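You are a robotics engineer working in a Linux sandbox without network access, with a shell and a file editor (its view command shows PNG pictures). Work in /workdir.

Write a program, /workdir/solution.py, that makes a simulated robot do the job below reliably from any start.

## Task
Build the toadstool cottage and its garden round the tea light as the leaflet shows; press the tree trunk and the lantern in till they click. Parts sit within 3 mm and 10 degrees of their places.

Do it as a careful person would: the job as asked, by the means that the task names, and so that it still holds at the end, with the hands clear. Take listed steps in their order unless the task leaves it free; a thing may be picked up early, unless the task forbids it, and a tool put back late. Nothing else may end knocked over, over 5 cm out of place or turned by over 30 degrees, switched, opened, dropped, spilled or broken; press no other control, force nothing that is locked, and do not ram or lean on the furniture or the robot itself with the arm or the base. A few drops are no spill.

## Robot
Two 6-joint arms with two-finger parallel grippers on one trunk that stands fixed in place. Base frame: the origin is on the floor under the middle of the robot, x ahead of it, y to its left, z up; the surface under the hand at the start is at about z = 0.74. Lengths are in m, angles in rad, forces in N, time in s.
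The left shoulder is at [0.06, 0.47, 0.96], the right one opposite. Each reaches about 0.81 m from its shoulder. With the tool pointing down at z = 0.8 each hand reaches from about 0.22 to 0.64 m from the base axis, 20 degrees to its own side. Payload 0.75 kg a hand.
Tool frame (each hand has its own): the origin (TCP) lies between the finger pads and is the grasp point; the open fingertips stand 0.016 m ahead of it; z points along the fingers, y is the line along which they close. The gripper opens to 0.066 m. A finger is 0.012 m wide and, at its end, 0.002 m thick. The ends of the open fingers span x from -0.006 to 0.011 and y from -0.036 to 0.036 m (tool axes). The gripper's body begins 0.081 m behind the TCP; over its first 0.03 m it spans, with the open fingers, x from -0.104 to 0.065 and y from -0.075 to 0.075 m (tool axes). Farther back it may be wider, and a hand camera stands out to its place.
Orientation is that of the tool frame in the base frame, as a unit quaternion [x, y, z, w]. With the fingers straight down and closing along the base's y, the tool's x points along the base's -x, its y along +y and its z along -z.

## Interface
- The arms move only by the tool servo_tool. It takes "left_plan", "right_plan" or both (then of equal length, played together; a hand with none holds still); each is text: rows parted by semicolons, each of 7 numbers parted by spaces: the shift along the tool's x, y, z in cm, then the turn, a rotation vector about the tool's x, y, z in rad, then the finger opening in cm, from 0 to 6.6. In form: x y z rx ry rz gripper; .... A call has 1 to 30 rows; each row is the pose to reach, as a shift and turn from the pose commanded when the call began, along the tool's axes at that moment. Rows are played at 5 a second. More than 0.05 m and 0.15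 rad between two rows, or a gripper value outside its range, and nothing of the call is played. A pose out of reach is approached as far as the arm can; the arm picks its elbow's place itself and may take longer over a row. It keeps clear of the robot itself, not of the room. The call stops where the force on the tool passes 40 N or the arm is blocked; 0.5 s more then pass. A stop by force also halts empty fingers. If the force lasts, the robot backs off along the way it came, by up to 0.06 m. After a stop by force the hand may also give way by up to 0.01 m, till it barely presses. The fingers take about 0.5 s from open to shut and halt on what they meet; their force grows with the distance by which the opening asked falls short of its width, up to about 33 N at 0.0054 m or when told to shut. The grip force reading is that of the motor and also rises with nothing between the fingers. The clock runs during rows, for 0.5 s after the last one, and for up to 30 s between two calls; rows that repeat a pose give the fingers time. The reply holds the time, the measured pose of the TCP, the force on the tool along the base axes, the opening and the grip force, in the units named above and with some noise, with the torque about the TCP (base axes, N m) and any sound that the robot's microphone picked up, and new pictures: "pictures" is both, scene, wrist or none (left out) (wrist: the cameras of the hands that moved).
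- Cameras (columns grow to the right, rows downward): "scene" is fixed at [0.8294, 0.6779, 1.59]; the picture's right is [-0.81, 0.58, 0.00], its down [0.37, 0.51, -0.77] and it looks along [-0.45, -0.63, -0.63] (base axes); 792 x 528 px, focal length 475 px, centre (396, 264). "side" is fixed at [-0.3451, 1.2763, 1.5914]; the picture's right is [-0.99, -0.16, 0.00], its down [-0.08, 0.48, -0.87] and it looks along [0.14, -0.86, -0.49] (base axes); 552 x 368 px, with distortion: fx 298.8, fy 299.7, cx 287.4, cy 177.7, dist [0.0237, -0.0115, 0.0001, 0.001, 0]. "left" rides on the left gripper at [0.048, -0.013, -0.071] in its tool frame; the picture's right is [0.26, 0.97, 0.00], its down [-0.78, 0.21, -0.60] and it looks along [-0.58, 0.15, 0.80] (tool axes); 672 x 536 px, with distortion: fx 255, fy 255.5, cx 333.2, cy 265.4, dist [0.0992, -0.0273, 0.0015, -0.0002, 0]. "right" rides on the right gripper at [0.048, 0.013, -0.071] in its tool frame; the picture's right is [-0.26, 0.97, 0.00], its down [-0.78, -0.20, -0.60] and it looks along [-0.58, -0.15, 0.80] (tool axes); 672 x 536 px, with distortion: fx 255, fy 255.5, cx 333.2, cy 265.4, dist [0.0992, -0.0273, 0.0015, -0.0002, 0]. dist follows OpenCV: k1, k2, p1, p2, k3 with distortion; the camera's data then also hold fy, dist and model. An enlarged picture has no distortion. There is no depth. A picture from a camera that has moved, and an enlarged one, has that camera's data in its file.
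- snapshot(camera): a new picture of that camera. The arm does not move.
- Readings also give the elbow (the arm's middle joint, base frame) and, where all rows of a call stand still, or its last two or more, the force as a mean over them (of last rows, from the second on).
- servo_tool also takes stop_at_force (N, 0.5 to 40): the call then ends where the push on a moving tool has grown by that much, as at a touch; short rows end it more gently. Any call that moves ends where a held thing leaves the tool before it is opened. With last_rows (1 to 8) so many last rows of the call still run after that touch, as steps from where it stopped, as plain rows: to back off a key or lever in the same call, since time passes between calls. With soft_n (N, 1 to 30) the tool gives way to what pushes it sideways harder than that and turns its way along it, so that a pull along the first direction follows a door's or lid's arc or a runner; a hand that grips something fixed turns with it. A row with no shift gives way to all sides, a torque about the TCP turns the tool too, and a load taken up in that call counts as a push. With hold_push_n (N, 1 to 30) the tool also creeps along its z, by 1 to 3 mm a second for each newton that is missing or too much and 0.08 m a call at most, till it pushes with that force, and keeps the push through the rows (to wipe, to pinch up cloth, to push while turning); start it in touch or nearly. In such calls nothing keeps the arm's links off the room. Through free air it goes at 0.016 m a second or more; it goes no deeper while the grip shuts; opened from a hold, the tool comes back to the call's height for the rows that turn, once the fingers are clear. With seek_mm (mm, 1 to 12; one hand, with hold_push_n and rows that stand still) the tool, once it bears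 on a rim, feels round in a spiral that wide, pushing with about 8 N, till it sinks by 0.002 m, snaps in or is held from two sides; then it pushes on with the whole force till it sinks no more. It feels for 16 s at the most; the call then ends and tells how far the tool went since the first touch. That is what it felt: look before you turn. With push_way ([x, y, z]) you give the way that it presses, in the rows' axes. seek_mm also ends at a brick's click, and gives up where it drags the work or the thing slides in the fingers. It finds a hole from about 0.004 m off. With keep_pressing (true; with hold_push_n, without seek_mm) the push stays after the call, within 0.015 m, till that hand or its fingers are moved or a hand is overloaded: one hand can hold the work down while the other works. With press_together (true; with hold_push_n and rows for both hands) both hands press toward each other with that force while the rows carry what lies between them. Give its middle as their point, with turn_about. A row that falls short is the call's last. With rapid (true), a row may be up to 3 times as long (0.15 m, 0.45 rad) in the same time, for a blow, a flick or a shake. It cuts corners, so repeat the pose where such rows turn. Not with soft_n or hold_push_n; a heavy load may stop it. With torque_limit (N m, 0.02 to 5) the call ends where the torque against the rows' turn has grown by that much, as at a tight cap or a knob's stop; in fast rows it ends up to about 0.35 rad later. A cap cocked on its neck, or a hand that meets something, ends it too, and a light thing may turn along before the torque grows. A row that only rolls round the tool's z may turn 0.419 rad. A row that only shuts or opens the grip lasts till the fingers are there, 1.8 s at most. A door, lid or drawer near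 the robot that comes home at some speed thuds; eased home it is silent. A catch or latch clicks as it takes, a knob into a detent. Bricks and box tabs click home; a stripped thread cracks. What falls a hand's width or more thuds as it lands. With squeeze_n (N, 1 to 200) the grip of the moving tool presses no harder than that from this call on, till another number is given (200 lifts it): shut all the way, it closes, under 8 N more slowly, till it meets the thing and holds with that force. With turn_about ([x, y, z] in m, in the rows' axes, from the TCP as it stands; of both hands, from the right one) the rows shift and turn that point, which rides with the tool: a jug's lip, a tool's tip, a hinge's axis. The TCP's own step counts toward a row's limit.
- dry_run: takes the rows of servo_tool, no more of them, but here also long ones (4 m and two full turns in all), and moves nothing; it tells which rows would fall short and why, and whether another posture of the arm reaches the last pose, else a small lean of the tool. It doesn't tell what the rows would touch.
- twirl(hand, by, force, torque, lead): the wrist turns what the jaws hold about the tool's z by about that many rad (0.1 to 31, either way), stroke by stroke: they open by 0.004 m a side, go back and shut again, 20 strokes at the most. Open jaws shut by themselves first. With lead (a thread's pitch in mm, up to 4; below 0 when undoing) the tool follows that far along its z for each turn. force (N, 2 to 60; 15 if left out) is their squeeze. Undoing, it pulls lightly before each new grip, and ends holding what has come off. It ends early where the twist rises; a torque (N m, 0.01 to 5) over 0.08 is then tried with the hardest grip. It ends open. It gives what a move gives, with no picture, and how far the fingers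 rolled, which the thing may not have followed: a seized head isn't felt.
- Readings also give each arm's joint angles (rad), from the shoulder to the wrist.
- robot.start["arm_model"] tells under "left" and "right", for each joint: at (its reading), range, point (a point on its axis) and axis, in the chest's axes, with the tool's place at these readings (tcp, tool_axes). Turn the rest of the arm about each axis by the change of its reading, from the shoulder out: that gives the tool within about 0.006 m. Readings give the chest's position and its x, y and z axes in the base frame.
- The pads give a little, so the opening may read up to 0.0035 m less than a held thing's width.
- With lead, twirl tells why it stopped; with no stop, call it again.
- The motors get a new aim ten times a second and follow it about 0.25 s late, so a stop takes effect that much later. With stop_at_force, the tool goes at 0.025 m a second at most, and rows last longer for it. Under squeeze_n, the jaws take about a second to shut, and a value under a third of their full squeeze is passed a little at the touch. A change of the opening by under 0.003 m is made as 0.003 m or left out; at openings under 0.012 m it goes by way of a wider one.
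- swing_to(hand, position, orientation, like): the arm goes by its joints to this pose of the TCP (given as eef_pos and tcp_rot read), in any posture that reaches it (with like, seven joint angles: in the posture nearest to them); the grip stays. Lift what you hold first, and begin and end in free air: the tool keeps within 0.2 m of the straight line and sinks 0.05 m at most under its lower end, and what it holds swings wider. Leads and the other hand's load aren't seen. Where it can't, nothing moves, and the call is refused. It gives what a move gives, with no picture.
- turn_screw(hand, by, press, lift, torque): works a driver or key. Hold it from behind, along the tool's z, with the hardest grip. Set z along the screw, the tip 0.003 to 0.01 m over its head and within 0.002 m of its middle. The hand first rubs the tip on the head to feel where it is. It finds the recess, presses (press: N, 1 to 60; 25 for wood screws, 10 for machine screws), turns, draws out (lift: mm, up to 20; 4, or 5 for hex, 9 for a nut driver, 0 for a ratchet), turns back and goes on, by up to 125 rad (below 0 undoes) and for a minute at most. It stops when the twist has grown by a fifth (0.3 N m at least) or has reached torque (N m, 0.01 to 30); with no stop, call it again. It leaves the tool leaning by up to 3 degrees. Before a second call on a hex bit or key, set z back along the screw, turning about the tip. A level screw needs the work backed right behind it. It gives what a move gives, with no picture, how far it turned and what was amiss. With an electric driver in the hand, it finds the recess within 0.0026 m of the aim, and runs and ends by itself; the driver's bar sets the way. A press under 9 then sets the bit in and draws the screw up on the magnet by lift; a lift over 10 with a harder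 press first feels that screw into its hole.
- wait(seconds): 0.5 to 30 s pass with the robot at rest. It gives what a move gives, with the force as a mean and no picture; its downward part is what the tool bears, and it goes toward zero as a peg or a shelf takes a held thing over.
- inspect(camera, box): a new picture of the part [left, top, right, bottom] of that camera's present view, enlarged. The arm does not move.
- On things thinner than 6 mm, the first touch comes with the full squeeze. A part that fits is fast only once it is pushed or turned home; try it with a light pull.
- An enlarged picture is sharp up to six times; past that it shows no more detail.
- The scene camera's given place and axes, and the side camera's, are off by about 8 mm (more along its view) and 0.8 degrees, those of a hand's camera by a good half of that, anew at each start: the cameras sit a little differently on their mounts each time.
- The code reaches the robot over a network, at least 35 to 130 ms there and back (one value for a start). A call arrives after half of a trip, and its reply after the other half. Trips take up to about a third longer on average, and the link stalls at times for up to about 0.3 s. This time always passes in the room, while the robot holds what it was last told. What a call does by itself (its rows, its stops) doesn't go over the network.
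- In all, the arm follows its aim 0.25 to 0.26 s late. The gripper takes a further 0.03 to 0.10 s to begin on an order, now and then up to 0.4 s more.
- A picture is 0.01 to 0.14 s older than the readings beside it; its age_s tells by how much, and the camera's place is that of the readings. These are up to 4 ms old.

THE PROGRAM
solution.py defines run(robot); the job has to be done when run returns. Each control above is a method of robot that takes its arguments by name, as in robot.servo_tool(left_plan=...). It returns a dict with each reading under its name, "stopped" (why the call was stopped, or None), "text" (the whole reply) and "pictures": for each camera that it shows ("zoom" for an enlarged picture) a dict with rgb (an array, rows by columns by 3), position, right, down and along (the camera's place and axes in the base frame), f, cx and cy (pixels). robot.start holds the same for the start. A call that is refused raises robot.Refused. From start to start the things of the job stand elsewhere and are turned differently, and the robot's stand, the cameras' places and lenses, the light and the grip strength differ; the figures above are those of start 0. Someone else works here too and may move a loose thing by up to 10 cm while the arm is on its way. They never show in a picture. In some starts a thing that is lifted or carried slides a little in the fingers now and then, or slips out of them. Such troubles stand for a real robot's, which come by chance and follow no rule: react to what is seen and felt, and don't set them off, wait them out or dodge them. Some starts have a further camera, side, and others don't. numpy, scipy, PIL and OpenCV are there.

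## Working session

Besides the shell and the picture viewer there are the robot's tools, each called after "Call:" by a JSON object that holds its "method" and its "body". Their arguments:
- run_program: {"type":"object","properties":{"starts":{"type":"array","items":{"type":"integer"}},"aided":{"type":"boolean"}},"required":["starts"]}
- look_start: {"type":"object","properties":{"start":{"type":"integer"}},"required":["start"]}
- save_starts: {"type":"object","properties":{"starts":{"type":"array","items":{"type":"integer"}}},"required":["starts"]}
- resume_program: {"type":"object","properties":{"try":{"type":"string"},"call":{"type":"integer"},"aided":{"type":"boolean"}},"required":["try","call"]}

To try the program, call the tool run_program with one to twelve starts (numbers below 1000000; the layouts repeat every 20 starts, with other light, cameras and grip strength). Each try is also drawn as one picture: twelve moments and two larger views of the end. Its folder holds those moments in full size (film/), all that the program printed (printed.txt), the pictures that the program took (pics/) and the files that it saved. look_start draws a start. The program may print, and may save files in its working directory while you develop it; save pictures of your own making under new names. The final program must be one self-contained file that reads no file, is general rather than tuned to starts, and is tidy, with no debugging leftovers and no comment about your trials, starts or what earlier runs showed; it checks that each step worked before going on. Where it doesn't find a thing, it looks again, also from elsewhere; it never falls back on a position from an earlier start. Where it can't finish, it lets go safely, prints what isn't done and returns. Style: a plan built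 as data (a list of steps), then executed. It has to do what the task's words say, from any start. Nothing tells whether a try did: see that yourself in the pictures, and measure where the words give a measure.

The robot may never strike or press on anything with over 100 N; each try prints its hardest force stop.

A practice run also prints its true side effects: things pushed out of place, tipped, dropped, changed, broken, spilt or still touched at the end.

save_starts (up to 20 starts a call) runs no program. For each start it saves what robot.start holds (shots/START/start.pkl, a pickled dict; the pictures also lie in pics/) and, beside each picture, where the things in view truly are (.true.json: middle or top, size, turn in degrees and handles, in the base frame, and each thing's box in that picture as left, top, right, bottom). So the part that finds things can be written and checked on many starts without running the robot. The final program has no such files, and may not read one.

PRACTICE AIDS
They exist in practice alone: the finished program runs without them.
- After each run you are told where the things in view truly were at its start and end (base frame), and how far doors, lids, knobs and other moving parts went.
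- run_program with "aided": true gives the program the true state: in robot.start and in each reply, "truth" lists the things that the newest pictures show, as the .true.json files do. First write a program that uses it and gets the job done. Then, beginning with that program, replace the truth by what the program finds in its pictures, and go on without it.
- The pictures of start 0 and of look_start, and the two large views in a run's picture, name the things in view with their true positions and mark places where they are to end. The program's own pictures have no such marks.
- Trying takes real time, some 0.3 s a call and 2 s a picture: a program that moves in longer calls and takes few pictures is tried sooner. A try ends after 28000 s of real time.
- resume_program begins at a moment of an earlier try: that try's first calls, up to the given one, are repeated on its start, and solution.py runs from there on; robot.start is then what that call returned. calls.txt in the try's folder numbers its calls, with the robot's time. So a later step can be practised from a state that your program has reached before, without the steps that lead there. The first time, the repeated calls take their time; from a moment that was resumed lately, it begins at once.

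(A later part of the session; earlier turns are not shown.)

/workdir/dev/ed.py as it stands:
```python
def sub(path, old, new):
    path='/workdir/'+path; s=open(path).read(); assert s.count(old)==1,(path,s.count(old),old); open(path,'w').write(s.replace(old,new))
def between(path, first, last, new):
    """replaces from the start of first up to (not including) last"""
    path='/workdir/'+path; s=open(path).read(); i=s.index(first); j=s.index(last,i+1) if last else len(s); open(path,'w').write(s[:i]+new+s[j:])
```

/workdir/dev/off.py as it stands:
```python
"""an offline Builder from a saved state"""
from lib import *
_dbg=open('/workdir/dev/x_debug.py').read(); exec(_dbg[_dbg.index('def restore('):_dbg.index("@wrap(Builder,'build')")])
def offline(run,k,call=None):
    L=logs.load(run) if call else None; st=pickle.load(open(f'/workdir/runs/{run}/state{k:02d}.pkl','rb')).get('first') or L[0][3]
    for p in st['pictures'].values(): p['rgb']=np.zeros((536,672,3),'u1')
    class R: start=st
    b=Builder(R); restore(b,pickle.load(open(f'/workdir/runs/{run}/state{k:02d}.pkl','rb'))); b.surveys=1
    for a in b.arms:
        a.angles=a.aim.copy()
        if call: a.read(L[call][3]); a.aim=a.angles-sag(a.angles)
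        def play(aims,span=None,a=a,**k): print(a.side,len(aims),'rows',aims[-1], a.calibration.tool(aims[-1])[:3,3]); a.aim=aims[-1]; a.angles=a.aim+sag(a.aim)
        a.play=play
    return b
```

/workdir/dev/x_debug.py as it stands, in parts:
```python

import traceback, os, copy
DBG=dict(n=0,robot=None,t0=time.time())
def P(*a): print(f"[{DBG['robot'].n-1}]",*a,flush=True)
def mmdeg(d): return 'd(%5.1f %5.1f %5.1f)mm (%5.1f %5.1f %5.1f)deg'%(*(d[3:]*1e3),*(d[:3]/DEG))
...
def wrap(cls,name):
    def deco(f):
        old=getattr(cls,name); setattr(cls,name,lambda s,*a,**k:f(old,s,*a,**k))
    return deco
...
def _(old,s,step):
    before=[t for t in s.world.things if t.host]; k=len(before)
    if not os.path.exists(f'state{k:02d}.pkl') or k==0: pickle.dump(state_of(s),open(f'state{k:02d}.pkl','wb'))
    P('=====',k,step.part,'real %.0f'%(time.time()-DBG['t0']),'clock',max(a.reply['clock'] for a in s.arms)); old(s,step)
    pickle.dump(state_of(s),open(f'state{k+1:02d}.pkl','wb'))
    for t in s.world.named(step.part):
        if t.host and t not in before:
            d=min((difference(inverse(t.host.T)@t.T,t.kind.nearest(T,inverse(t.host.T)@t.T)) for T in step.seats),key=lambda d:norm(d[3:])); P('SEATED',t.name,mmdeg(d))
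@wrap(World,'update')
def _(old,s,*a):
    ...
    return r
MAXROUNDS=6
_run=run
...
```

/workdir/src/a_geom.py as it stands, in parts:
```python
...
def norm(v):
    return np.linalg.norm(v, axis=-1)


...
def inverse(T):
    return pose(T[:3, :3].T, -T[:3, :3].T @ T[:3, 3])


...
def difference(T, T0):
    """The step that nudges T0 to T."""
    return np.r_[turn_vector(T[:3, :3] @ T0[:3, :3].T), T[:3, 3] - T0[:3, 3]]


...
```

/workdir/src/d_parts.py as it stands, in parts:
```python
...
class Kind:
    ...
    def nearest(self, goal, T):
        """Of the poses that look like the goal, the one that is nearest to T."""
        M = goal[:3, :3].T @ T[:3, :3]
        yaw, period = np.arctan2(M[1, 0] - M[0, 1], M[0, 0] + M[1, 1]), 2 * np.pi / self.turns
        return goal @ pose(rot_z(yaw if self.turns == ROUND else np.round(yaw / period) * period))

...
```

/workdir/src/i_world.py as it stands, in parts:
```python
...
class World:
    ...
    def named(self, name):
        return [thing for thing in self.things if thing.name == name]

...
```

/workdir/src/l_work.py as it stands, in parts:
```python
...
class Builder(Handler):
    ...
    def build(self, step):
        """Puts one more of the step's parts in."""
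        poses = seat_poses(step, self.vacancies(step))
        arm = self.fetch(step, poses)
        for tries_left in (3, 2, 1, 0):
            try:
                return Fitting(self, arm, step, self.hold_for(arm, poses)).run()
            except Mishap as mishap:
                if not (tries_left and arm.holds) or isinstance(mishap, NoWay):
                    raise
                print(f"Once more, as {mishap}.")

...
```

```bash
cd /workdir && cat > /tmp/e.py <<'E'
import sys; sys.path.insert(0,'/workdir/dev')
from ed import *
sub('src/l_work.py','''            except Mishap as mishap:
                print(f"Looking anew, as {mishap}.")
''','''            except (Mishap, ValueError) as mishap:
                print(f"Looking anew, as {mishap}.")
''')
sub('dev/x_debug.py',"MAXROUNDS=6","MAXROUNDS=8")
sub('dev/x_debug.py',"""    for t in s.world.named(step.part):
        if t.host and t not in before:
            d=min((difference(inverse(t.host.T)@t.T,t.kind.nearest(T,inverse(t.host.T)@t.T)) for T in step.seats),key=lambda d:norm(d[3:])); P('SEATED',t.name,mmdeg(d))
""","""@wrap(World,'join')
def _(old,s,t,host,seats):
    d=min((difference(inverse(host.T)@t.T,t.kind.nearest(T,inverse(host.T)@t.T)) for T in seats),key=lambda d:norm(d[3:])); P('SEATED',t.name,mmdeg(d)); old(s,t,host,seats)
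_print=print
def print(*a,**k):
    _print(*a,**k)
    if a and str(a[0]).startswith('Looking') and not isinstance(sys.exc_info()[1],Mishap): _print('Error',traceback.format_exc()[-1500:])
""")
sub('dev/x_debug.py',"import traceback, os, copy","import traceback, os, copy, sys")
E
dev/py /tmp/e.py; cat dev/par; (dev/py dev/t_plan.py 0 2 4 5 7 9 10 12 > /tmp/p1.txt 2>&1 &) ; timeout 560 dev/py dev/t_plan.py 1 3 11 15 16 19; cat /tmp/p1.txt
```

```text
#!/bin/bash
# par script mode runs... : two processes
s=$1; m=$2; shift 2; a=(); b=(); i=0
for r in "$@"; do if ((i++%2)); then b+=($r); else a+=($r); fi; done
/workdir/dev/py $s $m "${a[@]}" > /tmp/o1 2>&1 & /workdir/dev/py $s $m "${b[@]}" > /tmp/o2 2>&1; wait; cat /tmp/o1 /tmp/o2
1 12s [1s] wind:4.9L39>52ud21 larg:3.0L8>8~ smal:3.0L8>8~
3 18s [0s] door:4.1L37>38d21 larg:3.8L20u>30ud18[7s] fenc:10.2R46u>45~ fenc:4.4L45>45u lant:4.2R6u>4u~
11 14s [1s] larg:3.0L15>15~ smal:3.0L8>8~ lant:4.4R8>4~
15 41s [3s] WALL:MISSING wind:3.6R38>37d3 spot:5.1R37>24u~ larg:3.5L8>22~ fenc:9.8R46u>45~ fenc:3.8L38u>52 lant:9.2R33>34~[12s]
16 16s [0s] door:3.6R1>0~ wind:3.5R8u>8u~ fenc:2.7R46u>45~ fenc:10.2L0>0~ fenc:4.1L45>45u
19 21s [0s] wind:9.4L15>15~ wind:4.6L45>45ud21 fenc:10.3R46u>45~ fenc:4.4L45>45u
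```

```bash
cd /workdir && sleep 20; cat /tmp/p1.txt; dev/go
```

```text
2501 lines
```

```bash
cd /workdir && sleep 30; cat /tmp/p1.txt; ps aux | grep t_plan | head
```

```text
0 19s [1s] larg:3.4L8>8~ fenc:9.6R46u>45~ fenc:3.7L52>38u
2 23s [0s] door:6.3R38>38~ wind:6.7R8u>8u~ wind:3.7R53>52d12 spot:8.5L52>38u~[6s] spot:7.8R30>31u~ spot:3.0L21>54d3 larg:3.9L15>15~ smal:3.8L15>15~ fenc:9.5R47u>45~ fenc:3.5L52>37u
4 17s [0s] larg:3.0L30u>30ud18[7s] fenc:10.1R46u>45~ fenc:4.2L52>37u
5 21s [1s] spot:3.6L51>31d3 larg:3.3L0>0~ fenc:9.6R46u>45~ fenc:3.6L38u>52
7 24s GATHER spot L37 [4s] wall:3.4L9>22~ fenc:9.9R46u>45~ fenc:3.9L45>45u
9 25s [1s] door:3.0L45>45d9 wind:4.2R53>52d15 spot:5.3L30>31u~ spot:5.4L38>24u~ spot:4.0L28>54d3 larg:3.9L15>15~ smal:3.7L15>15~ fenc:9.6R47u>45~ fenc:3.6L52>38u lant:5.2R24>19u~
10 16s [0s] door:3.0R37>38d6 fenc:9.7R54>38u~ fenc:3.7L52>37u
12 26s GATHER lantern R34 [3s] spot:5.1L53>31d3 larg:4.8L37>38~ fenc:9.7R54>38u~ fenc:3.7L52>37u
agent    16386  0.0  0.0   4320  2616 ?        S    01:00   0:00 grep t_plan
```

Call:
{"method": "run_program", "body": {"starts": [25,26,27,29,30,32,34,35,36,37,38,39]}}

```text
start 25: the program ran to its end; ended at 2147 s after 999 calls; force stops 0; side effects: none; picture: runs/025_start25/film.png
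truly, at the start (base frame, m): electric tea light middle [0.627, -0.114, 0.764], turned -10.0 degrees; cottage wall middle [0.356, 0.03, 0.774], turned 25.0 degrees; brown door panel middle [0.335, 0.158, 0.767], turned 88.0 degrees; blue window panel middle [0.563, 0.33, 0.759], turned -171.0 degrees; blue window panel middle [0.303, -0.123, 0.755], turned -3.0 degrees; red toadstool roof middle [0.481, -0.188, 0.774], turned -3.0 degrees; white roof spot middle [0.633, 0.091, 0.759], turned 129.0 degrees; white roof spot middle [0.32, 0.303, 0.759], turned -170.0 degrees; white roof spot middle [0.629, 0.136, 0.759], turned 82.0 degrees; white roof spot middle [0.424, 0.015, 0.759], turned 111.0 degrees; large tree tier middle [0.472, 0.313, 0.757], turned 40.0 degrees; medium tree tier middle [0.358, -0.166, 0.756], turned -15.0 degrees; small tree tier middle [0.5, 0.255, 0.761], turned -90.0 degrees; white fence middle [0.595, -0.165, 0.771], turned -90.0 degrees; white fence middle [0.595, -0.24, 0.771], turned -90.0 degrees; tree trunk middle [0.595, -0.3, 0.788], turned -90.0 degrees
truly, at the end (base frame, m): electric tea light middle [0.538, 0.024, 0.785], turned 7.0 degrees; cottage wall middle [0.538, 0.024, 0.794], turned -90.0 degrees; brown door panel middle [0.514, 0.024, 0.794], turned -90.0 degrees; blue window panel middle [0.538, 0.048, 0.801], turned 180.0 degrees; blue window panel middle [0.538, -0.001, 0.801], turned 180.0 degrees; red toadstool roof middle [0.538, 0.023, 0.837], turned -91.0 degrees; white roof spot middle [0.537, -0.004, 0.838], turned 131.0 degrees; white roof spot middle [0.511, 0.024, 0.837], turned -131.0 degrees; white roof spot middle [0.538, 0.05, 0.837], turned 166.0 degrees; white roof spot middle [0.565,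 0.023, 0.837], turned 76.0 degrees; large tree tier middle [0.546, -0.054, 0.797], turned -10.0 degrees; medium tree tier middle [0.546, -0.054, 0.813], turned -90.0 degrees; small tree tier middle [0.546, -0.054, 0.833], turned -170.0 degrees; white fence middle [0.491, 0.061, 0.777], turned -118.0 degrees; white fence middle [0.484, -0.018, 0.777], turned -89.0 degrees; tree trunk middle [0.546, -0.054, 0.795], turned -82.0 degrees
0.26  0.07 -1.12] lag [  1.75  34.78  12.14 -18.38  -3.69   1.07]
[967]   slide left [-0.11  0.05 25.  ] short [ 1.34 -2.63  9.26] F [ 3.22 -4.91 -3.4 ]
[970]   m286 base s=0.79 n=242 d( -1.1  -0.5   0.7)mm (  0.5   0.4   2.3)deg doubt 0.16
[970]   m287 lantern s=0.91 n=542 d(  1.3  -1.8  -0.1)mm (  1.2   0.7  -0.0)deg doubt 0.11
[970]     height -0.4 aside 0.17 turn 0.8
[970] SEATED lantern d( -0.0  -0.2  -0.4)mm (  0.7   0.4  -0.0)deg
[999] CONFIRM ['lantern 0.70/203 0.4', 'fence 0.73/149 0.9', 'fence 0.60/160 0.6', 'small tier 0.77/186 1.2', 'medium tier 0.00/0 0.0', 'large tier 0.00/0 0.0', 'spot 0.62/90 0.9', 'spot 0.71/84 1.2', 'spot 0.76/111 0.2', 'spot 0.72/104 0.6', 'window 0.00/0 0.0', 'window 0.00/0 0.0', 'door 0.62/41 0.6', 'tea light 0.00/0 0.0']
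[999] SURVEY new: [] lack [] moved [('roof', 1.5), ('spot', 1.9), ('spot', 1.9), ('spot', 1.8), ('spot', 1.8), ('medium tier', 1.6), ('small tier', 1.8), ('fence', 1.5)]
The cottage and its garden are built.
[999] END real 2906
                                                                                                                                                                                                                                                                                                                                                                                                                                                                                                                                                                                                                                                                                                                                                                                                                                                                                                                                                                                                                                                                                                                                                                                                                                                                                                                                                                                                                                                                                                                                                            .

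start 26: the program ran to its end; ended at 1621 s after 598 calls; force stops 0; side effects: none; picture: runs/025_start26/film.png
truly, at the start (base frame, m): electric tea light middle [0.303, 0.262, 0.76], turned 97.0 degrees; cottage wall middle [0.332, 0.009, 0.774], turned 100.0 degrees; brown door panel middle [0.633, -0.183, 0.767], turned -75.0 degrees; blue window panel middle [0.441, 0.135, 0.759], turned 145.0 degrees; blue window panel middle [0.423, -0.331, 0.759], turned -46.0 degrees; red toadstool roof middle [0.5, -0.185, 0.774], turned -78.0 degrees; white roof spot middle [0.348, 0.285, 0.759], turned 98.0 degrees; white roof spot middle [0.508, 0.338, 0.759], turned -18.0 degrees; white roof spot middle [0.644, -0.095, 0.75], turned 95.0 degrees; white roof spot middle [0.425, 0.074, 0.759], turned -118.0 degrees; large tree tier middle [0.434, 0.308, 0.757], turned 44.0 degrees; medium tree tier middle [0.341, -0.171, 0.756], turned 7.0 degrees; small tree tier middle [0.5, 0.255, 0.761], turned -90.0 degrees; white fence middle [0.595, -0.165, 0.771], turned -90.0 degrees; white fence middle [0.595, -0.24, 0.771], turned -90.0 degrees; tree trunk middle [0.595, -0.3, 0.788], turned -90.0 degrees
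truly, at the end (base frame, m): cottage wall middle [0.537, 0.024, 0.794], turned -89.0 degrees; brown door panel middle [0.513, 0.025, 0.794], turned -89.0 degrees; blue window panel middle [0.537, 0.049, 0.801], turned -180.0 degrees; red toadstool roof middle [0.538, 0.024, 0.837], turned 0.0 degrees; white roof spot middle [0.511, 0.024, 0.837], turned -51.0 degrees; white roof spot middle [0.537, 0.051, 0.837], turned -72.0 degrees; white roof spot middle [0.538, -0.003, 0.837], turned 48.0 degrees; white roof spot middle [0.425, 0.074, 0.759], turned -118.0 degrees; large tree tier middle [0.434, 0.308, 0.757], turned 44.0 degrees; medium tree tier middle [0.341, -0.171, 0.756], turned 7.0 degrees; small tree tier middle [0.5, 0.255, 0.761], turned -90.0 degrees; white fence middle [0.595, -0.165, 0.771], turned -90.0 degrees; white fence middle [0.595, -0.24, 0.771], turned -90.0 degrees; tree trunk middle [0.595, -0.3, 0.788], turned -90.0 degrees; garden lantern middle [0.467, -0.315, 0.756], turned -34.0 degrees
 0.4', 'spot 0.69/85 0.5', 'window 0.00/0 0.0', 'window 0.00/0 0.0', 'door 0.72/74 1.3', 'tea light 0.00/0 0.0']
[547] SURVEY new: [] lack [] moved []
[547] ===== 9 spot real 1928 clock 1418.5
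Looking anew, as there is no way to take the spot to its place.
[573] CONFIRM ['spot 0.74/80 0.6', 'spot 0.66/95 0.6', 'spot 0.80/92 0.7', 'window 0.00/0 0.0', 'window 0.00/0 0.0', 'door 0.74/59 1.3', 'tea light 0.00/0 0.0']
[573] SURVEY new: [] lack [] moved []
[573] ===== 9 spot real 2036 clock 1518.9
Looking anew, as there is no way to take the spot to its place.
[598] CONFIRM ['spot 0.71/75 0.5', 'spot 0.67/98 0.5', 'spot 0.76/109 0.3', 'window 0.00/0 0.0', 'window 0.00/0 0.0', 'door 0.70/38 1.0', 'tea light 0.00/0 0.0']
[598] SURVEY new: [] lack [] moved [('spot', 1.8)]
[598] ===== 9 spot real 2150 clock 1620.9
Looking anew, as there is no way to take the spot to its place.
  File "solution.py", line 2322, in work
    self.survey()
    
 RuntimeError('too many rounds')
[598] END real 2196
                                                                                                                                                                                                                                                                                                                                                                                                                                                                                                                                                                                                                                                                                                                                                                                                                                                                                                                                                                                                                                                                                                                                                                                                                                                                                                                                                                                                                                                                                                                                                            .

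start 27: the program ran to its end; ended at 2241 s after 971 calls; force stops 0; side effects: none; picture: runs/025_start27/film.png
truly, at the start (base frame, m): electric tea light middle [0.268, -0.181, 0.764], turned 44.0 degrees; cottage wall middle [0.599, 0.251, 0.771], turned 86.0 degrees; brown door panel middle [0.472, 0.209, 0.767], turned 146.0 degrees; blue window panel middle [0.299, 0.207, 0.759], turned -44.0 degrees; blue window panel middle [0.369, 0.08, 0.759], turned 9.0 degrees; red toadstool roof middle [0.464, -0.153, 0.774], turned -106.0 degrees; white roof spot middle [0.387, 0.163, 0.759], turned 92.0 degrees; white roof spot middle [0.488, 0.366, 0.759], turned 143.0 degrees; white roof spot middle [0.597, 0.037, 0.75], turned -55.0 degrees; white roof spot middle [0.371, 0.352, 0.759], turned -23.0 degrees; large tree tier middle [0.396, 0.286, 0.757], turned -73.0 degrees; medium tree tier middle [0.337, -0.259, 0.756], turned -166.0 degrees; small tree tier middle [0.45, 0.305, 0.761], turned -90.0 degrees; white fence middle [0.545, -0.115, 0.771], turned -90.0 degrees; white fence middle [0.545, -0.19, 0.771], turned -90.0 degrees; tree trunk middle [0.545, -0.25, 0.788], turned -90.0 degrees
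truly, at the end (base frame, m): electric tea light middle [0.482, 0.094, 0.785], turned 124.0 degrees; cottage wall middle [0.482, 0.094, 0.794], turned -102.0 degrees; brown door panel middle [0.458, 0.099, 0.794], turned -102.0 degrees; blue window panel middle [0.487, 0.118, 0.801], turned -12.0 degrees; blue window panel middle [0.477, 0.071, 0.801], turned -12.0 degrees; red toadstool roof middle [0.482, 0.093, 0.837], turned 168.0 degrees; white roof spot middle [0.476, 0.067, 0.837], turned -52.0 degrees; white roof spot middle [0.456, 0.099, 0.837], turned 118.0 degrees; white roof spot middle [0.508, 0.088, 0.837], turned 5.0 degrees; white roof spot middle [0.488, 0.12, 0.837], turned -120.0 degrees; large tree tier middle [0.474, 0.016, 0.797], turned 61.0 degrees; medium tree tier middle [0.474, 0.016, 0.813], turned 95.0 degrees; small tree tier middle [0.474, 0.016, 0.833], turned 169.0 degrees; white fence middle [0.446, 0.141, 0.777], turned -130.0 degrees; white fence middle [0.421, 0.064, 0.777], turned -102.0 degrees; garden lantern middle [0.427, 0.018, 0.788], turned 4.0 degrees
 -3.19] lag [-11.77  49.35  53.16 -54.41 -12.15   5.94]
[811]   press [ -0.04   0.08 -15.5 ] F [ 1.27  0.64 11.42] M [0.09 0.05 0.  ] moved [-1.04 -1.59 -3.71] lag [-10.59  56.52  57.77 -63.12 -11.76   7.4 ]
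[812]   TEXT ['stopped in row 4 (right hand): the held thing left the tool; the commanded pose is now the measured one'] {}
[814]   slide right [-0.57  0.19 24.99] short [-3.98 -1.81 -7.7 ] F [ 6.53  4.55 -2.92]
Looking anew, as the right arm was stopped: stopped in row 4 (right hand): the held thing left the tool; the commanded pose is now the measured one.
Looking anew, as the base has not been found again.
Looking anew, as the base has not been found again.
Looking anew, as the base has not been found again.
Looking anew, as the base has not been found again.
Looking anew, as the base has not been found again.
Looking anew, as the base has not been found again.
  File "solution.py", line 2322, in work
    self.survey()
    
 RuntimeError('too many rounds')
[971] END real 3105
                                                                                                                                                                                                                                                                                                                                                                                                                                                                                                                                                                                                                                                                                                                                                                                                                                                                                                                                                                                                                                                                                                                                                                                                                                                                                                                                                                                                                                                                                                                                                            .

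start 29: the program ran to its end; ended at 2193 s after 1009 calls; force stops 0; side effects: none; picture: runs/025_start29/film.png
truly, at the start (base frame, m): electric tea light middle [0.472, -0.048, 0.764], turned 164.0 degrees; cottage wall middle [0.475, 0.252, 0.774], turned -169.0 degrees; brown door panel middle [0.373, 0.211, 0.767], turned -72.0 degrees; blue window panel middle [0.384, 0.141, 0.759], turned 41.0 degrees; blue window panel middle [0.366, -0.008, 0.759], turned 155.0 degrees; red toadstool roof middle [0.481, -0.181, 0.774], turned 112.0 degrees; white roof spot middle [0.477, 0.349, 0.75], turned 175.0 degrees; white roof spot middle [0.618, 0.347, 0.75], turned -160.0 degrees; white roof spot middle [0.699, 0.214, 0.75], turned 30.0 degrees; white roof spot middle [0.616, 0.236, 0.759], turned -5.0 degrees; large tree tier middle [0.399, 0.272, 0.757], turned 57.0 degrees; medium tree tier middle [0.487, -0.292, 0.756], turned 65.0 degrees; small tree tier middle [0.55, 0.255, 0.761], turned -90.0 degrees; white fence middle [0.645, -0.165, 0.771], turned -90.0 degrees; white fence middle [0.645, -0.24, 0.771], turned -90.0 degrees; tree trunk middle [0.645, -0.3, 0.788], turned -90.0 degrees
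truly, at the end (base frame, m): electric tea light middle [0.588, 0.024, 0.785], turned 137.0 degrees; cottage wall middle [0.588, 0.024, 0.794], turned -90.0 degrees; brown door panel middle [0.564, 0.024, 0.794], turned -90.0 degrees; blue window panel middle [0.589, 0.049, 0.801], turned 180.0 degrees; red toadstool roof middle [0.588, 0.024, 0.837], turned 180.0 degrees; white roof spot middle [0.561, 0.024, 0.838], turned -179.0 degrees; white roof spot middle [0.588, 0.051, 0.837], turned 140.0 degrees; white roof spot middle [0.588, -0.003, 0.837], turned 72.0 degrees; white roof spot middle [0.615, 0.024, 0.837], turned -49.0 degrees; large tree tier middle [0.597, -0.053, 0.797], turned 110.0 degrees; medium tree tier middle [0.596, -0.054, 0.813], turned -170.0 degrees; small tree tier middle [0.597, -0.054, 0.833], turned -170.0 degrees; white fence middle [0.542, 0.062, 0.777], turned -118.0 degrees; white fence middle [0.534, -0.018, 0.777], turned -90.0 degrees; tree trunk middle [0.596, -0.054, 0.795], turned -89.0 degrees; garden lantern middle [0.55, -0.062, 0.787], turned -73.0 degrees
0.02 -0.14] moved [-0.5   0.11 -0.21] lag [  2.77  24.31   6.32 -23.46  -3.62   2.88]
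[977]   TEXT ['heard: snap'] {'heard': 'snap'}
[977]   press [ -0.01  -0.   -11.62] F [4.31 2.   8.29] M [ 0.11 -0.03  0.06] moved [-0.31  0.   -0.95] lag [  2.72  33.35   4.95 -35.49  -0.9   13.48]
[980]   slide right [-0.11  0.05 25.  ] short [ 3.75  1.19 11.49] F [ 6.06  3.31 -3.55]
[983]   m302 lantern s=0.84 n=554 d( -0.0  -0.1   0.1)mm (  0.1   0.0  -0.0)deg doubt 0.15
[983]     height 0.2 aside 0.05 turn 0.1
[983] SEATED lantern d( -0.0  -0.0   0.2)mm (  0.0   0.1   0.0)deg
[1009] CONFIRM ['lantern 0.72/193 0.6', 'fence 0.64/137 0.7', 'fence 0.66/166 0.8', 'small tier 0.74/128 0.9', 'medium tier 0.00/0 0.0', 'large tier 0.00/0 0.0', 'spot 0.42/54 0.8', 'spot 0.69/54 1.5', 'spot 0.67/59 0.8', 'spot 0.69/71 1.0', 'window 0.00/0 0.0', 'window 0.00/0 0.0', 'door 0.60/96 0.5', 'tea light 0.00/0 0.0']
[1009] SURVEY new: [] lack [] moved []
The cottage and its garden are built.
[1009] END real 3013
                                                                                                                                                                                                                                                                                                                                                                                                                                                                                                                                                                                                                                                                                                                                                                                                                                                                                                                                                                                                                                                                                                                                                                                                                                                                                                                                                                                                                                                                                                                                                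            .

start 30: the program ran to its end; ended at 2085 s after 950 calls; force stops 0; side effects: none; picture: runs/025_start30/film.png
truly, at the start (base frame, m): electric tea light middle [0.63, -0.077, 0.764], turned -133.0 degrees; cottage wall middle [0.449, 0.151, 0.774], turned -86.0 degrees; brown door panel middle [0.421, -0.12, 0.767], turned -117.0 degrees; blue window panel middle [0.322, 0.106, 0.759], turned -24.0 degrees; blue window panel middle [0.332, -0.099, 0.759], turned -176.0 degrees; red toadstool roof middle [0.369, -0.285, 0.774], turned 17.0 degrees; white roof spot middle [0.584, 0.348, 0.75], turned -113.0 degrees; white roof spot middle [0.494, 0.331, 0.759], turned -52.0 degrees; white roof spot middle [0.357, 0.334, 0.759], turned -64.0 degrees; white roof spot middle [0.346, 0.172, 0.759], turned 52.0 degrees; large tree tier middle [0.416, 0.02, 0.757], turned -120.0 degrees; medium tree tier middle [0.663, -0.172, 0.748], turned 134.0 degrees; small tree tier middle [0.5, 0.255, 0.761], turned -90.0 degrees; white fence middle [0.595, -0.165, 0.771], turned -90.0 degrees; white fence middle [0.595, -0.24, 0.771], turned -90.0 degrees; tree trunk middle [0.595, -0.3, 0.788], turned -90.0 degrees
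truly, at the end (base frame, m): cottage wall middle [0.538, 0.024, 0.794], turned -90.0 degrees; brown door panel middle [0.513, 0.025, 0.794], turned -90.0 degrees; blue window panel middle [0.539, 0.048, 0.801], turned -180.0 degrees; blue window panel middle [0.538, -0.001, 0.801], turned 0.0 degrees; red toadstool roof middle [0.538, 0.025, 0.837], turned 180.0 degrees; white roof spot middle [0.511, 0.025, 0.837], turned -105.0 degrees; white roof spot middle [0.565, 0.025, 0.838], turned 33.0 degrees; white roof spot middle [0.538, 0.052, 0.837], turned 40.0 degrees; white roof spot middle [0.538, -0.002, 0.837], turned -40.0 degrees; large tree tier middle [0.546, -0.053, 0.797], turned -130.0 degrees; medium tree tier middle [0.546, -0.053, 0.813], turned -170.0 degrees; small tree tier middle [0.546, -0.054, 0.833], turned -131.0 degrees; white fence middle [0.492, 0.062, 0.777], turned -118.0 degrees; white fence middle [0.484, -0.017, 0.777], turned -90.0 degrees; tree trunk middle [0.546, -0.054, 0.795], turned -82.0 degrees; garden lantern middle [0.5, -0.062, 0.787], turned -89.0 degrees
EXT ['heard: snap'] {'heard': 'snap'}
[917]   press [ 0.02 -0.01 -7.75] F [2.03 0.34 6.81] M [0.16 0.07 0.07] moved [-0.01 -0.28 -1.05] lag [  0.73  22.64   3.92 -18.39   3.09   7.41]
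[920]   slide right [-0.13  0.05 25.  ] short [-0.75  0.15 -0.8 ] F [ 2.57  1.5  -2.53]
[923]   m272 lantern s=0.86 n=484 d(  0.1  -0.1   0.1)mm (  0.0   0.2  -0.0)deg doubt 0.13
[923]     height 0.1 aside 0.14 turn 0.3
[923] SEATED lantern d(  0.0  -0.1   0.1)mm ( -0.0   0.3  -0.0)deg
[950] CONFIRM ['lantern 0.68/176 0.8', 'fence 0.66/99 1.4', 'fence 0.54/94 1.3', 'small tier 0.74/168 0.6', 'medium tier 0.00/0 0.0', 'large tier 0.00/0 0.0', 'spot 0.74/67 1.4', 'spot 0.49/49 0.9', 'spot 0.69/81 1.4', 'spot 0.66/76 1.5', 'window 0.06/12 0.4', 'window 0.00/0 0.0', 'door 0.66/21 0.6', 'tea light 0.00/0 0.0']
[950] SURVEY new: [] lack [] moved [('rack', 2.4), ('door', 1.6), ('spot', 1.9), ('spot', 1.7), ('spot', 1.6), ('fence', 1.8), ('fence', 2.1)]
The cottage and its garden are built.
[950] END real 2845
                                                                                                                                                                                                                                                                                                                                                                                                                                                                                                                                                                                                                                                                                                                                                                                                                                                                                                                                                                                                                                                                                                                                                                                                                                                                                                                                                                                                                                                                                                                                                            .

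start 32: the program ran to its end; ended at 2798 s after 1194 calls; force stops 0; side effects: none; picture: runs/025_start32/film.png
truly, at the start (base frame, m): electric tea light middle [0.304, 0.234, 0.761], turned -51.0 degrees; cottage wall middle [0.641, 0.341, 0.77], turned 31.0 degrees; brown door panel middle [0.38, -0.199, 0.767], turned 99.0 degrees; blue window panel middle [0.382, 0.194, 0.759], turned 40.0 degrees; blue window panel middle [0.42, -0.321, 0.759], turned 109.0 degrees; red toadstool roof middle [0.488, -0.164, 0.774], turned -102.0 degrees; white roof spot middle [0.621, 0.135, 0.759], turned -179.0 degrees; white roof spot middle [0.441, 0.099, 0.759], turned 3.0 degrees; white roof spot middle [0.576, 0.153, 0.761], turned 27.0 degrees; white roof spot middle [0.542, 0.343, 0.75], turned 71.0 degrees; large tree tier middle [0.401, 0.309, 0.757], turned -27.0 degrees; medium tree tier middle [0.417, -0.051, 0.756], turned -136.0 degrees; small tree tier middle [0.5, 0.255, 0.761], turned -90.0 degrees; white fence middle [0.595, -0.165, 0.771], turned -90.0 degrees; white fence middle [0.595, -0.24, 0.771], turned -90.0 degrees; tree trunk middle [0.595, -0.3, 0.788], turned -90.0 degrees
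truly, at the end (base frame, m): electric tea light middle [0.542, 0.031, 0.785], turned 88.0 degrees; cottage wall middle [0.541, 0.031, 0.794], turned -89.0 degrees; brown door panel middle [0.516, 0.03, 0.794], turned -89.0 degrees; blue window panel middle [0.54, 0.055, 0.801], turned 1.0 degrees; blue window panel middle [0.541, 0.006, 0.801], turned -179.0 degrees; red toadstool roof middle [0.54, 0.03, 0.837], turned -179.0 degrees; white roof spot middle [0.567, 0.03, 0.837], turned 163.0 degrees; white roof spot middle [0.541, 0.003, 0.837], turned -72.0 degrees; white roof spot middle [0.514, 0.029, 0.837], turned 51.0 degrees; white roof spot middle [0.54, 0.057, 0.837], turned 108.0 degrees; large tree tier middle [0.551, -0.046, 0.797], turned 110.0 degrees; medium tree tier middle [0.551, -0.046, 0.813], turned -170.0 degrees; small tree tier middle [0.551, -0.046, 0.833], turned -169.0 degrees; white fence middle [0.495, 0.068, 0.777], turned -117.0 degrees; white fence middle [0.488, -0.011, 0.777], turned -89.0 degrees; tree trunk middle [0.551, -0.047, 0.795], turned -82.0 degrees
  TEXT ['heard: snap'] {'heard': 'snap'}
[1161]   press [ -0.04  -0.02 -19.37] F [ 2.65  2.9  14.35] M [ 0.06  0.12 -0.01] moved [-1.3  -1.28 -5.82] lag [ 1.21 32.25 20.77  0.52 13.77 -7.4 ]
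[1164]   slide right [-0.28  0.23 25.  ] short [ 4.34  4.39 13.92] F [ 0.1   0.34 -3.03]
[1167]   m302 base s=0.66 n=282 d(  4.2   3.5   0.0)mm ( -0.2   0.1   1.8)deg doubt 0.13
[1167]   m303 lantern s=0.85 n=471 d(  5.5   2.8   0.1)mm (  0.1  -0.1  -0.0)deg doubt 0.16
[1167]     height -0.2 aside 0.72 turn 0.4
[1167] SEATED lantern d( -0.7   0.1  -0.2)mm (  0.3  -0.2   0.0)deg
[1194] CONFIRM ['lantern 0.71/185 0.4', 'fence 0.58/134 0.7', 'fence 0.55/125 0.8', 'small tier 0.67/185 0.8', 'medium tier 0.00/0 0.0', 'large tier 0.00/0 0.0', 'spot 0.72/90 3.0', 'spot 0.42/62 2.5', 'spot 0.70/79 3.4', 'spot 0.66/53 3.0', 'window 0.00/0 0.0', 'window 0.00/0 0.0', 'door 0.61/85 2.1', 'tea light 0.00/0 0.0']
[1194] SURVEY new: [] lack [] moved []
The cottage and its garden are built.
[1194] END real 4031
                                                                                                                                                                                                                                                                                                                                                                                                                                                                                                                                                                                                                                                                                                                                                                                                                                                                                                                                                                                                                                                                                                                                                                                                                                                                                                                                                                                                                                                                                                                                                            .

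start 34: the program ran to its end; ended at 1956 s after 923 calls; force stops 0; side effects: none; picture: runs/025_start34/film.png
truly, at the start (base frame, m): electric tea light middle [0.616, -0.13, 0.755], turned 81.0 degrees; cottage wall middle [0.385, 0.254, 0.774], turned 128.0 degrees; brown door panel middle [0.381, 0.064, 0.767], turned 77.0 degrees; blue window panel middle [0.456, 0.163, 0.759], turned -102.0 degrees; blue window panel middle [0.372, -0.138, 0.759], turned -94.0 degrees; red toadstool roof middle [0.452, -0.216, 0.774], turned 83.0 degrees; white roof spot middle [0.486, 0.267, 0.759], turned 11.0 degrees; white roof spot middle [0.547, 0.306, 0.75], turned 127.0 degrees; white roof spot middle [0.45, 0.09, 0.759], turned -110.0 degrees; white roof spot middle [0.371, -0.055, 0.759], turned -78.0 degrees; large tree tier middle [0.274, 0.196, 0.757], turned -165.0 degrees; medium tree tier middle [0.273, -0.112, 0.756], turned 17.0 degrees; small tree tier middle [0.45, 0.205, 0.761], turned -90.0 degrees; white fence middle [0.545, -0.215, 0.771], turned -90.0 degrees; white fence middle [0.545, -0.29, 0.771], turned -90.0 degrees; tree trunk middle [0.545, -0.35, 0.788], turned -90.0 degrees
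truly, at the end (base frame, m): cottage wall middle [0.489, -0.028, 0.794], turned -90.0 degrees; brown door panel middle [0.464, -0.027, 0.794], turned -90.0 degrees; blue window panel middle [0.488, -0.004, 0.801], turned -1.0 degrees; blue window panel middle [0.489, -0.052, 0.801], turned 179.0 degrees; red toadstool roof middle [0.488, -0.028, 0.837], turned 90.0 degrees; white roof spot middle [0.461, -0.028, 0.837], turned -130.0 degrees; white roof spot middle [0.488, -0.001, 0.838], turned 56.0 degrees; white roof spot middle [0.488, -0.055, 0.837], turned 168.0 degrees; white roof spot middle [0.515, -0.028, 0.837], turned -17.0 degrees; large tree tier middle [0.496, -0.105, 0.797], turned -171.0 degrees; medium tree tier middle [0.496, -0.105, 0.813], turned -50.0 degrees; small tree tier middle [0.495, -0.106, 0.833], turned -11.0 degrees; white fence middle [0.442, 0.011, 0.777], turned -118.0 degrees; white fence middle [0.434, -0.069, 0.777], turned -90.0 degrees; tree trunk middle [0.495, -0.105, 0.795], turned -68.0 degrees; garden lantern middle [0.449, -0.113, 0.787], turned -70.0 degrees
 25.  ] short [2.96 1.6  5.25] F [ 1.2   0.94 -2.72]
[896]   m271 base s=0.88 n=276 d(  0.0  -1.1  -0.1)mm ( -0.0  -0.0  -0.6)deg doubt 0.09
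[896]   m272 lantern s=0.85 n=536 d( -0.7  -0.8   0.1)mm (  0.1  -0.0   0.0)deg doubt 0.15
[896]     height 0.1 aside 0.01 turn 0.1
[896] SEATED lantern d(  0.0  -0.0   0.1)mm (  0.1  -0.0  -0.0)deg
[923] CONFIRM ['lantern 0.82/161 0.8', 'fence 0.67/92 1.0', 'fence 0.57/92 1.0', 'small tier 0.76/189 1.3', 'medium tier 0.00/0 0.0', 'large tier 0.00/0 0.0', 'spot 0.63/81 1.2', 'spot 0.76/65 2.0', 'spot 0.62/67 1.5', 'spot 0.75/59 1.5', 'window 0.00/0 0.0', 'window 0.00/0 0.0', 'door 0.51/20 0.2', 'tea light 0.00/0 0.0']
[923] SURVEY new: [] lack [] moved [('base', 1.6), ('tea light', 1.8), ('wall', 1.8), ('window', 1.9), ('window', 1.8), ('roof', 1.9), ('spot', 2.0), ('spot', 1.7), ('spot', 2.0), ('spot', 2.3), ('trunk', 1.7), ('large tier', 1.8), ('medium tier', 1.9), ('small tier', 1.9)]
The cottage and its garden are built.
[923] END real 2704
                                                                                                                                                                                                                                                                                                                                                                                                                                                                                                                                                                                                                                                                                                                                                                                                                                                                                                                                                                                                                                                                                                                                                                                                                                                                                                                                                                                                                                                                                                                                                            .

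start 35: the program ran to its end; ended at 2170 s after 971 calls; force stops 0; side effects: none; picture: runs/025_start35/film.png
truly, at the start (base frame, m): electric tea light middle [0.305, -0.164, 0.761], turned 13.0 degrees; cottage wall middle [0.658, 0.27, 0.77], turned 12.0 degrees; brown door panel middle [0.427, 0.272, 0.767], turned -3.0 degrees; blue window panel middle [0.535, -0.131, 0.759], turned -76.0 degrees; blue window panel middle [0.484, 0.198, 0.759], turned 15.0 degrees; red toadstool roof middle [0.516, -0.213, 0.774], turned 172.0 degrees; white roof spot middle [0.45, 0.304, 0.759], turned 81.0 degrees; white roof spot middle [0.329, 0.149, 0.759], turned -156.0 degrees; white roof spot middle [0.541, 0.198, 0.759], turned -172.0 degrees; white roof spot middle [0.644, -0.105, 0.75], turned 141.0 degrees; large tree tier middle [0.536, 0.351, 0.754], turned 133.0 degrees; medium tree tier middle [0.4, 0.052, 0.756], turned 129.0 degrees; small tree tier middle [0.5, 0.255, 0.761], turned -90.0 degrees; white fence middle [0.595, -0.165, 0.771], turned -90.0 degrees; white fence middle [0.595, -0.24, 0.771], turned -90.0 degrees; tree trunk middle [0.595, -0.3, 0.788], turned -90.0 degrees
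truly, at the end (base frame, m): electric tea light middle [0.539, 0.022, 0.785], turned -111.0 degrees; cottage wall middle [0.54, 0.022, 0.794], turned -91.0 degrees; brown door panel middle [0.516, 0.022, 0.794], turned -92.0 degrees; blue window panel middle [0.54, 0.046, 0.801], turned -1.0 degrees; red toadstool roof middle [0.54, 0.021, 0.837], turned -92.0 degrees; white roof spot middle [0.513, 0.022, 0.837], turned 101.0 degrees; white roof spot middle [0.54, -0.005, 0.837], turned 106.0 degrees; white roof spot middle [0.541, 0.048, 0.837], turned 137.0 degrees; white roof spot middle [0.567, 0.021, 0.837], turned 101.0 degrees; large tree tier middle [0.546, -0.056, 0.797], turned -51.0 degrees; medium tree tier middle [0.546, -0.056, 0.813], turned 109.0 degrees; small tree tier middle [0.545, -0.056, 0.833], turned 150.0 degrees; white fence middle [0.494, 0.061, 0.777], turned -119.0 degrees; white fence middle [0.484, -0.019, 0.777], turned -91.0 degrees; tree trunk middle [0.545, -0.056, 0.795], turned -53.0 degrees; garden lantern middle [0.499, -0.063, 0.787], turned -92.0 degrees
snap'}
[937]   press [ -0.13  -0.11 -19.37] F [ 5.27  4.69 11.73] M [ 0.07 -0.02 -0.04] moved [ 0.89 -0.99 -5.3 ] lag [ -1.07  32.97  21.64 -35.98   5.72   3.2 ]
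[940]   slide right [-0.1   0.17 25.  ] short [ 2.51  3.19 10.  ] F [ 4.73  2.74 -2.63]
[943]   m280 base s=0.69 n=283 d(  0.7  -1.2  -0.1)mm ( -0.1  -0.1  -1.1)deg doubt 0.12
[943]     anchor [ 0.34 -0.44 -0.37]
[943]   m281 lantern s=0.79 n=536 d( -0.7  -0.6  -0.5)mm (  0.8  -0.1  -0.0)deg doubt 0.16
[943]     height -0.5 aside 0.19 turn 0.9
[943] SEATED lantern d( -0.2   0.1  -0.5)mm (  0.9   0.0  -0.0)deg
[971] CONFIRM ['lantern 0.69/210 0.5', 'fence 0.70/207 1.4', 'fence 0.64/179 0.4', 'small tier 0.75/172 0.9', 'medium tier 0.00/0 0.0', 'large tier 0.00/0 0.0', 'spot 0.64/67 2.7', 'spot 0.66/83 2.1', 'spot 0.69/88 2.2', 'spot 0.68/89 1.9', 'window 0.00/0 0.0', 'window 0.00/0 0.0', 'door 0.68/52 1.8', 'tea light 0.00/0 0.0']
[971] SURVEY new: [] lack [] moved []
The cottage and its garden are built.
[971] END real 3044
                                                                                                                                                                                                                                                                                                                                                                                                                                                                                                                                                                                                                                                                                                                                                                                                                                                                                                                                                                                                                                                                                                                                                                                                                                                                                                                                                                                                                                                                                                                                                            .

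start 36: the program ran to its end; ended at 2845 s after 1269 calls; force stops 0; side effects: none; picture: runs/025_start36/film.png
truly, at the start (base frame, m): electric tea light middle [0.386, 0.401, 0.761], turned 62.0 degrees; cottage wall middle [0.537, 0.362, 0.774], turned -94.0 degrees; brown door panel middle [0.348, -0.035, 0.767], turned 69.0 degrees; blue window panel middle [0.337, 0.125, 0.759], turned 46.0 degrees; blue window panel middle [0.41, -0.17, 0.759], turned 20.0 degrees; red toadstool roof middle [0.5, -0.135, 0.774], turned -78.0 degrees; white roof spot middle [0.417, 0.321, 0.759], turned -174.0 degrees; white roof spot middle [0.367, 0.239, 0.759], turned -143.0 degrees; white roof spot middle [0.638, 0.277, 0.75], turned 148.0 degrees; white roof spot middle [0.434, -0.051, 0.759], turned 141.0 degrees; large tree tier middle [0.4, 0.041, 0.757], turned 130.0 degrees; medium tree tier middle [0.457, -0.25, 0.756], turned -161.0 degrees; small tree tier middle [0.5, 0.305, 0.761], turned -90.0 degrees; white fence middle [0.595, -0.115, 0.771], turned -90.0 degrees; white fence middle [0.595, -0.19, 0.771], turned -90.0 degrees; tree trunk middle [0.595, -0.25, 0.788], turned -90.0 degrees
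truly, at the end (base frame, m): electric tea light middle [0.537, 0.075, 0.785], turned -62.0 degrees; cottage wall middle [0.538, 0.075, 0.794], turned -90.0 degrees; brown door panel middle [0.514, 0.074, 0.794], turned -90.0 degrees; blue window panel middle [0.539, 0.099, 0.801], turned 180.0 degrees; blue window panel middle [0.538, 0.051, 0.801], turned 180.0 degrees; red toadstool roof middle [0.538, 0.075, 0.837], turned 0.0 degrees; white roof spot middle [0.511, 0.075, 0.837], turned -163.0 degrees; white roof spot middle [0.538, 0.048, 0.837], turned 73.0 degrees; white roof spot middle [0.538, 0.102, 0.837], turned -140.0 degrees; white roof spot middle [0.565, 0.075, 0.837], turned 131.0 degrees; large tree tier middle [0.546, -0.003, 0.797], turned 110.0 degrees; medium tree tier middle [0.546, -0.003, 0.813], turned 65.0 degrees; small tree tier middle [0.546, -0.003, 0.833], turned 145.0 degrees; white fence middle [0.492, 0.112, 0.777], turned -118.0 degrees; white fence middle [0.484, 0.032, 0.777], turned -90.0 degrees; tree trunk middle [0.546, -0.003, 0.795], turned -95.0 degrees
  0.   -0.04] moved [ 0.1 -0.  -0.1] lag [ 1.61 14.59  0.95  3.68  7.69 -1.79]
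[1260]   press [-0.04 -0.03 -7.75] F [1.38 1.31 5.79] M [ 0.07 -0.06  0.02] moved [-0.1 -0.1  0. ] lag [ 1.82 21.65  3.88  3.66 11.28 -1.55]
[1261]   press [ -0.06  -0.05 -11.62] F [1.36 0.89 7.31] M [-0.06  0.03  0.06] moved [-0.1  -0.09 -0.39] lag [ 2.17 30.55  5.45  0.82 15.63 -1.51]
[1262]   press [ -0.08  -0.06 -15.5 ] F [2.03 1.95 8.58] M [ 0.1  -0.06  0.01] moved [-1.08 -1.33 -5.78] lag [ 0.24 34.46 12.81  6.22 17.47 -4.86]
[1263]   TEXT ['stopped in row 4 (right hand): the held thing left the tool; the commanded pose is now the measured one'] {}
[1265]   slide right [-0.24  0.26 25.  ] short [ -3.78  -3.67 -10.54] F [ 1.17  0.71 -2.88]
Looking anew, as the right arm was stopped: stopped in row 4 (right hand): the held thing left the tool; the commanded pose is now the measured one.
  File "solution.py", line 2322, in work
    self.survey()
    
 RuntimeError('too many rounds')
[1269] END real 3902
                                                                                                                                                                                                                                                                                                                                                                                                                                                                                                                                                                                                                                                                                                                                                                                                                                                                                                                                                                                                                                                                                                                                                                                                                                                                                                                                                                                                                                                                                                                                         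                   .

start 37: the program ran to its end; ended at 1852 s after 872 calls; force stops 0; side effects: none; picture: runs/025_start37/film.png
truly, at the start (base frame, m): electric tea light middle [0.305, 0.167, 0.761], turned -131.0 degrees; cottage wall middle [0.387, 0.215, 0.774], turned 125.0 degrees; brown door panel middle [0.506, 0.231, 0.767], turned 132.0 degrees; blue window panel middle [0.447, 0.293, 0.759], turned 158.0 degrees; blue window panel middle [0.32, -0.267, 0.759], turned 128.0 degrees; red toadstool roof middle [0.5, -0.135, 0.774], turned -78.0 degrees; white roof spot middle [0.377, 0.12, 0.759], turned 64.0 degrees; white roof spot middle [0.301, 0.301, 0.75], turned -171.0 degrees; white roof spot middle [0.424, 0.024, 0.759], turned -166.0 degrees; white roof spot middle [0.475, 0.173, 0.759], turned -179.0 degrees; large tree tier middle [0.458, 0.364, 0.757], turned 9.0 degrees; medium tree tier middle [0.387, -0.087, 0.756], turned 129.0 degrees; small tree tier middle [0.5, 0.305, 0.761], turned -90.0 degrees; white fence middle [0.595, -0.115, 0.771], turned -90.0 degrees; white fence middle [0.595, -0.19, 0.771], turned -90.0 degrees; tree trunk middle [0.595, -0.25, 0.788], turned -90.0 degrees
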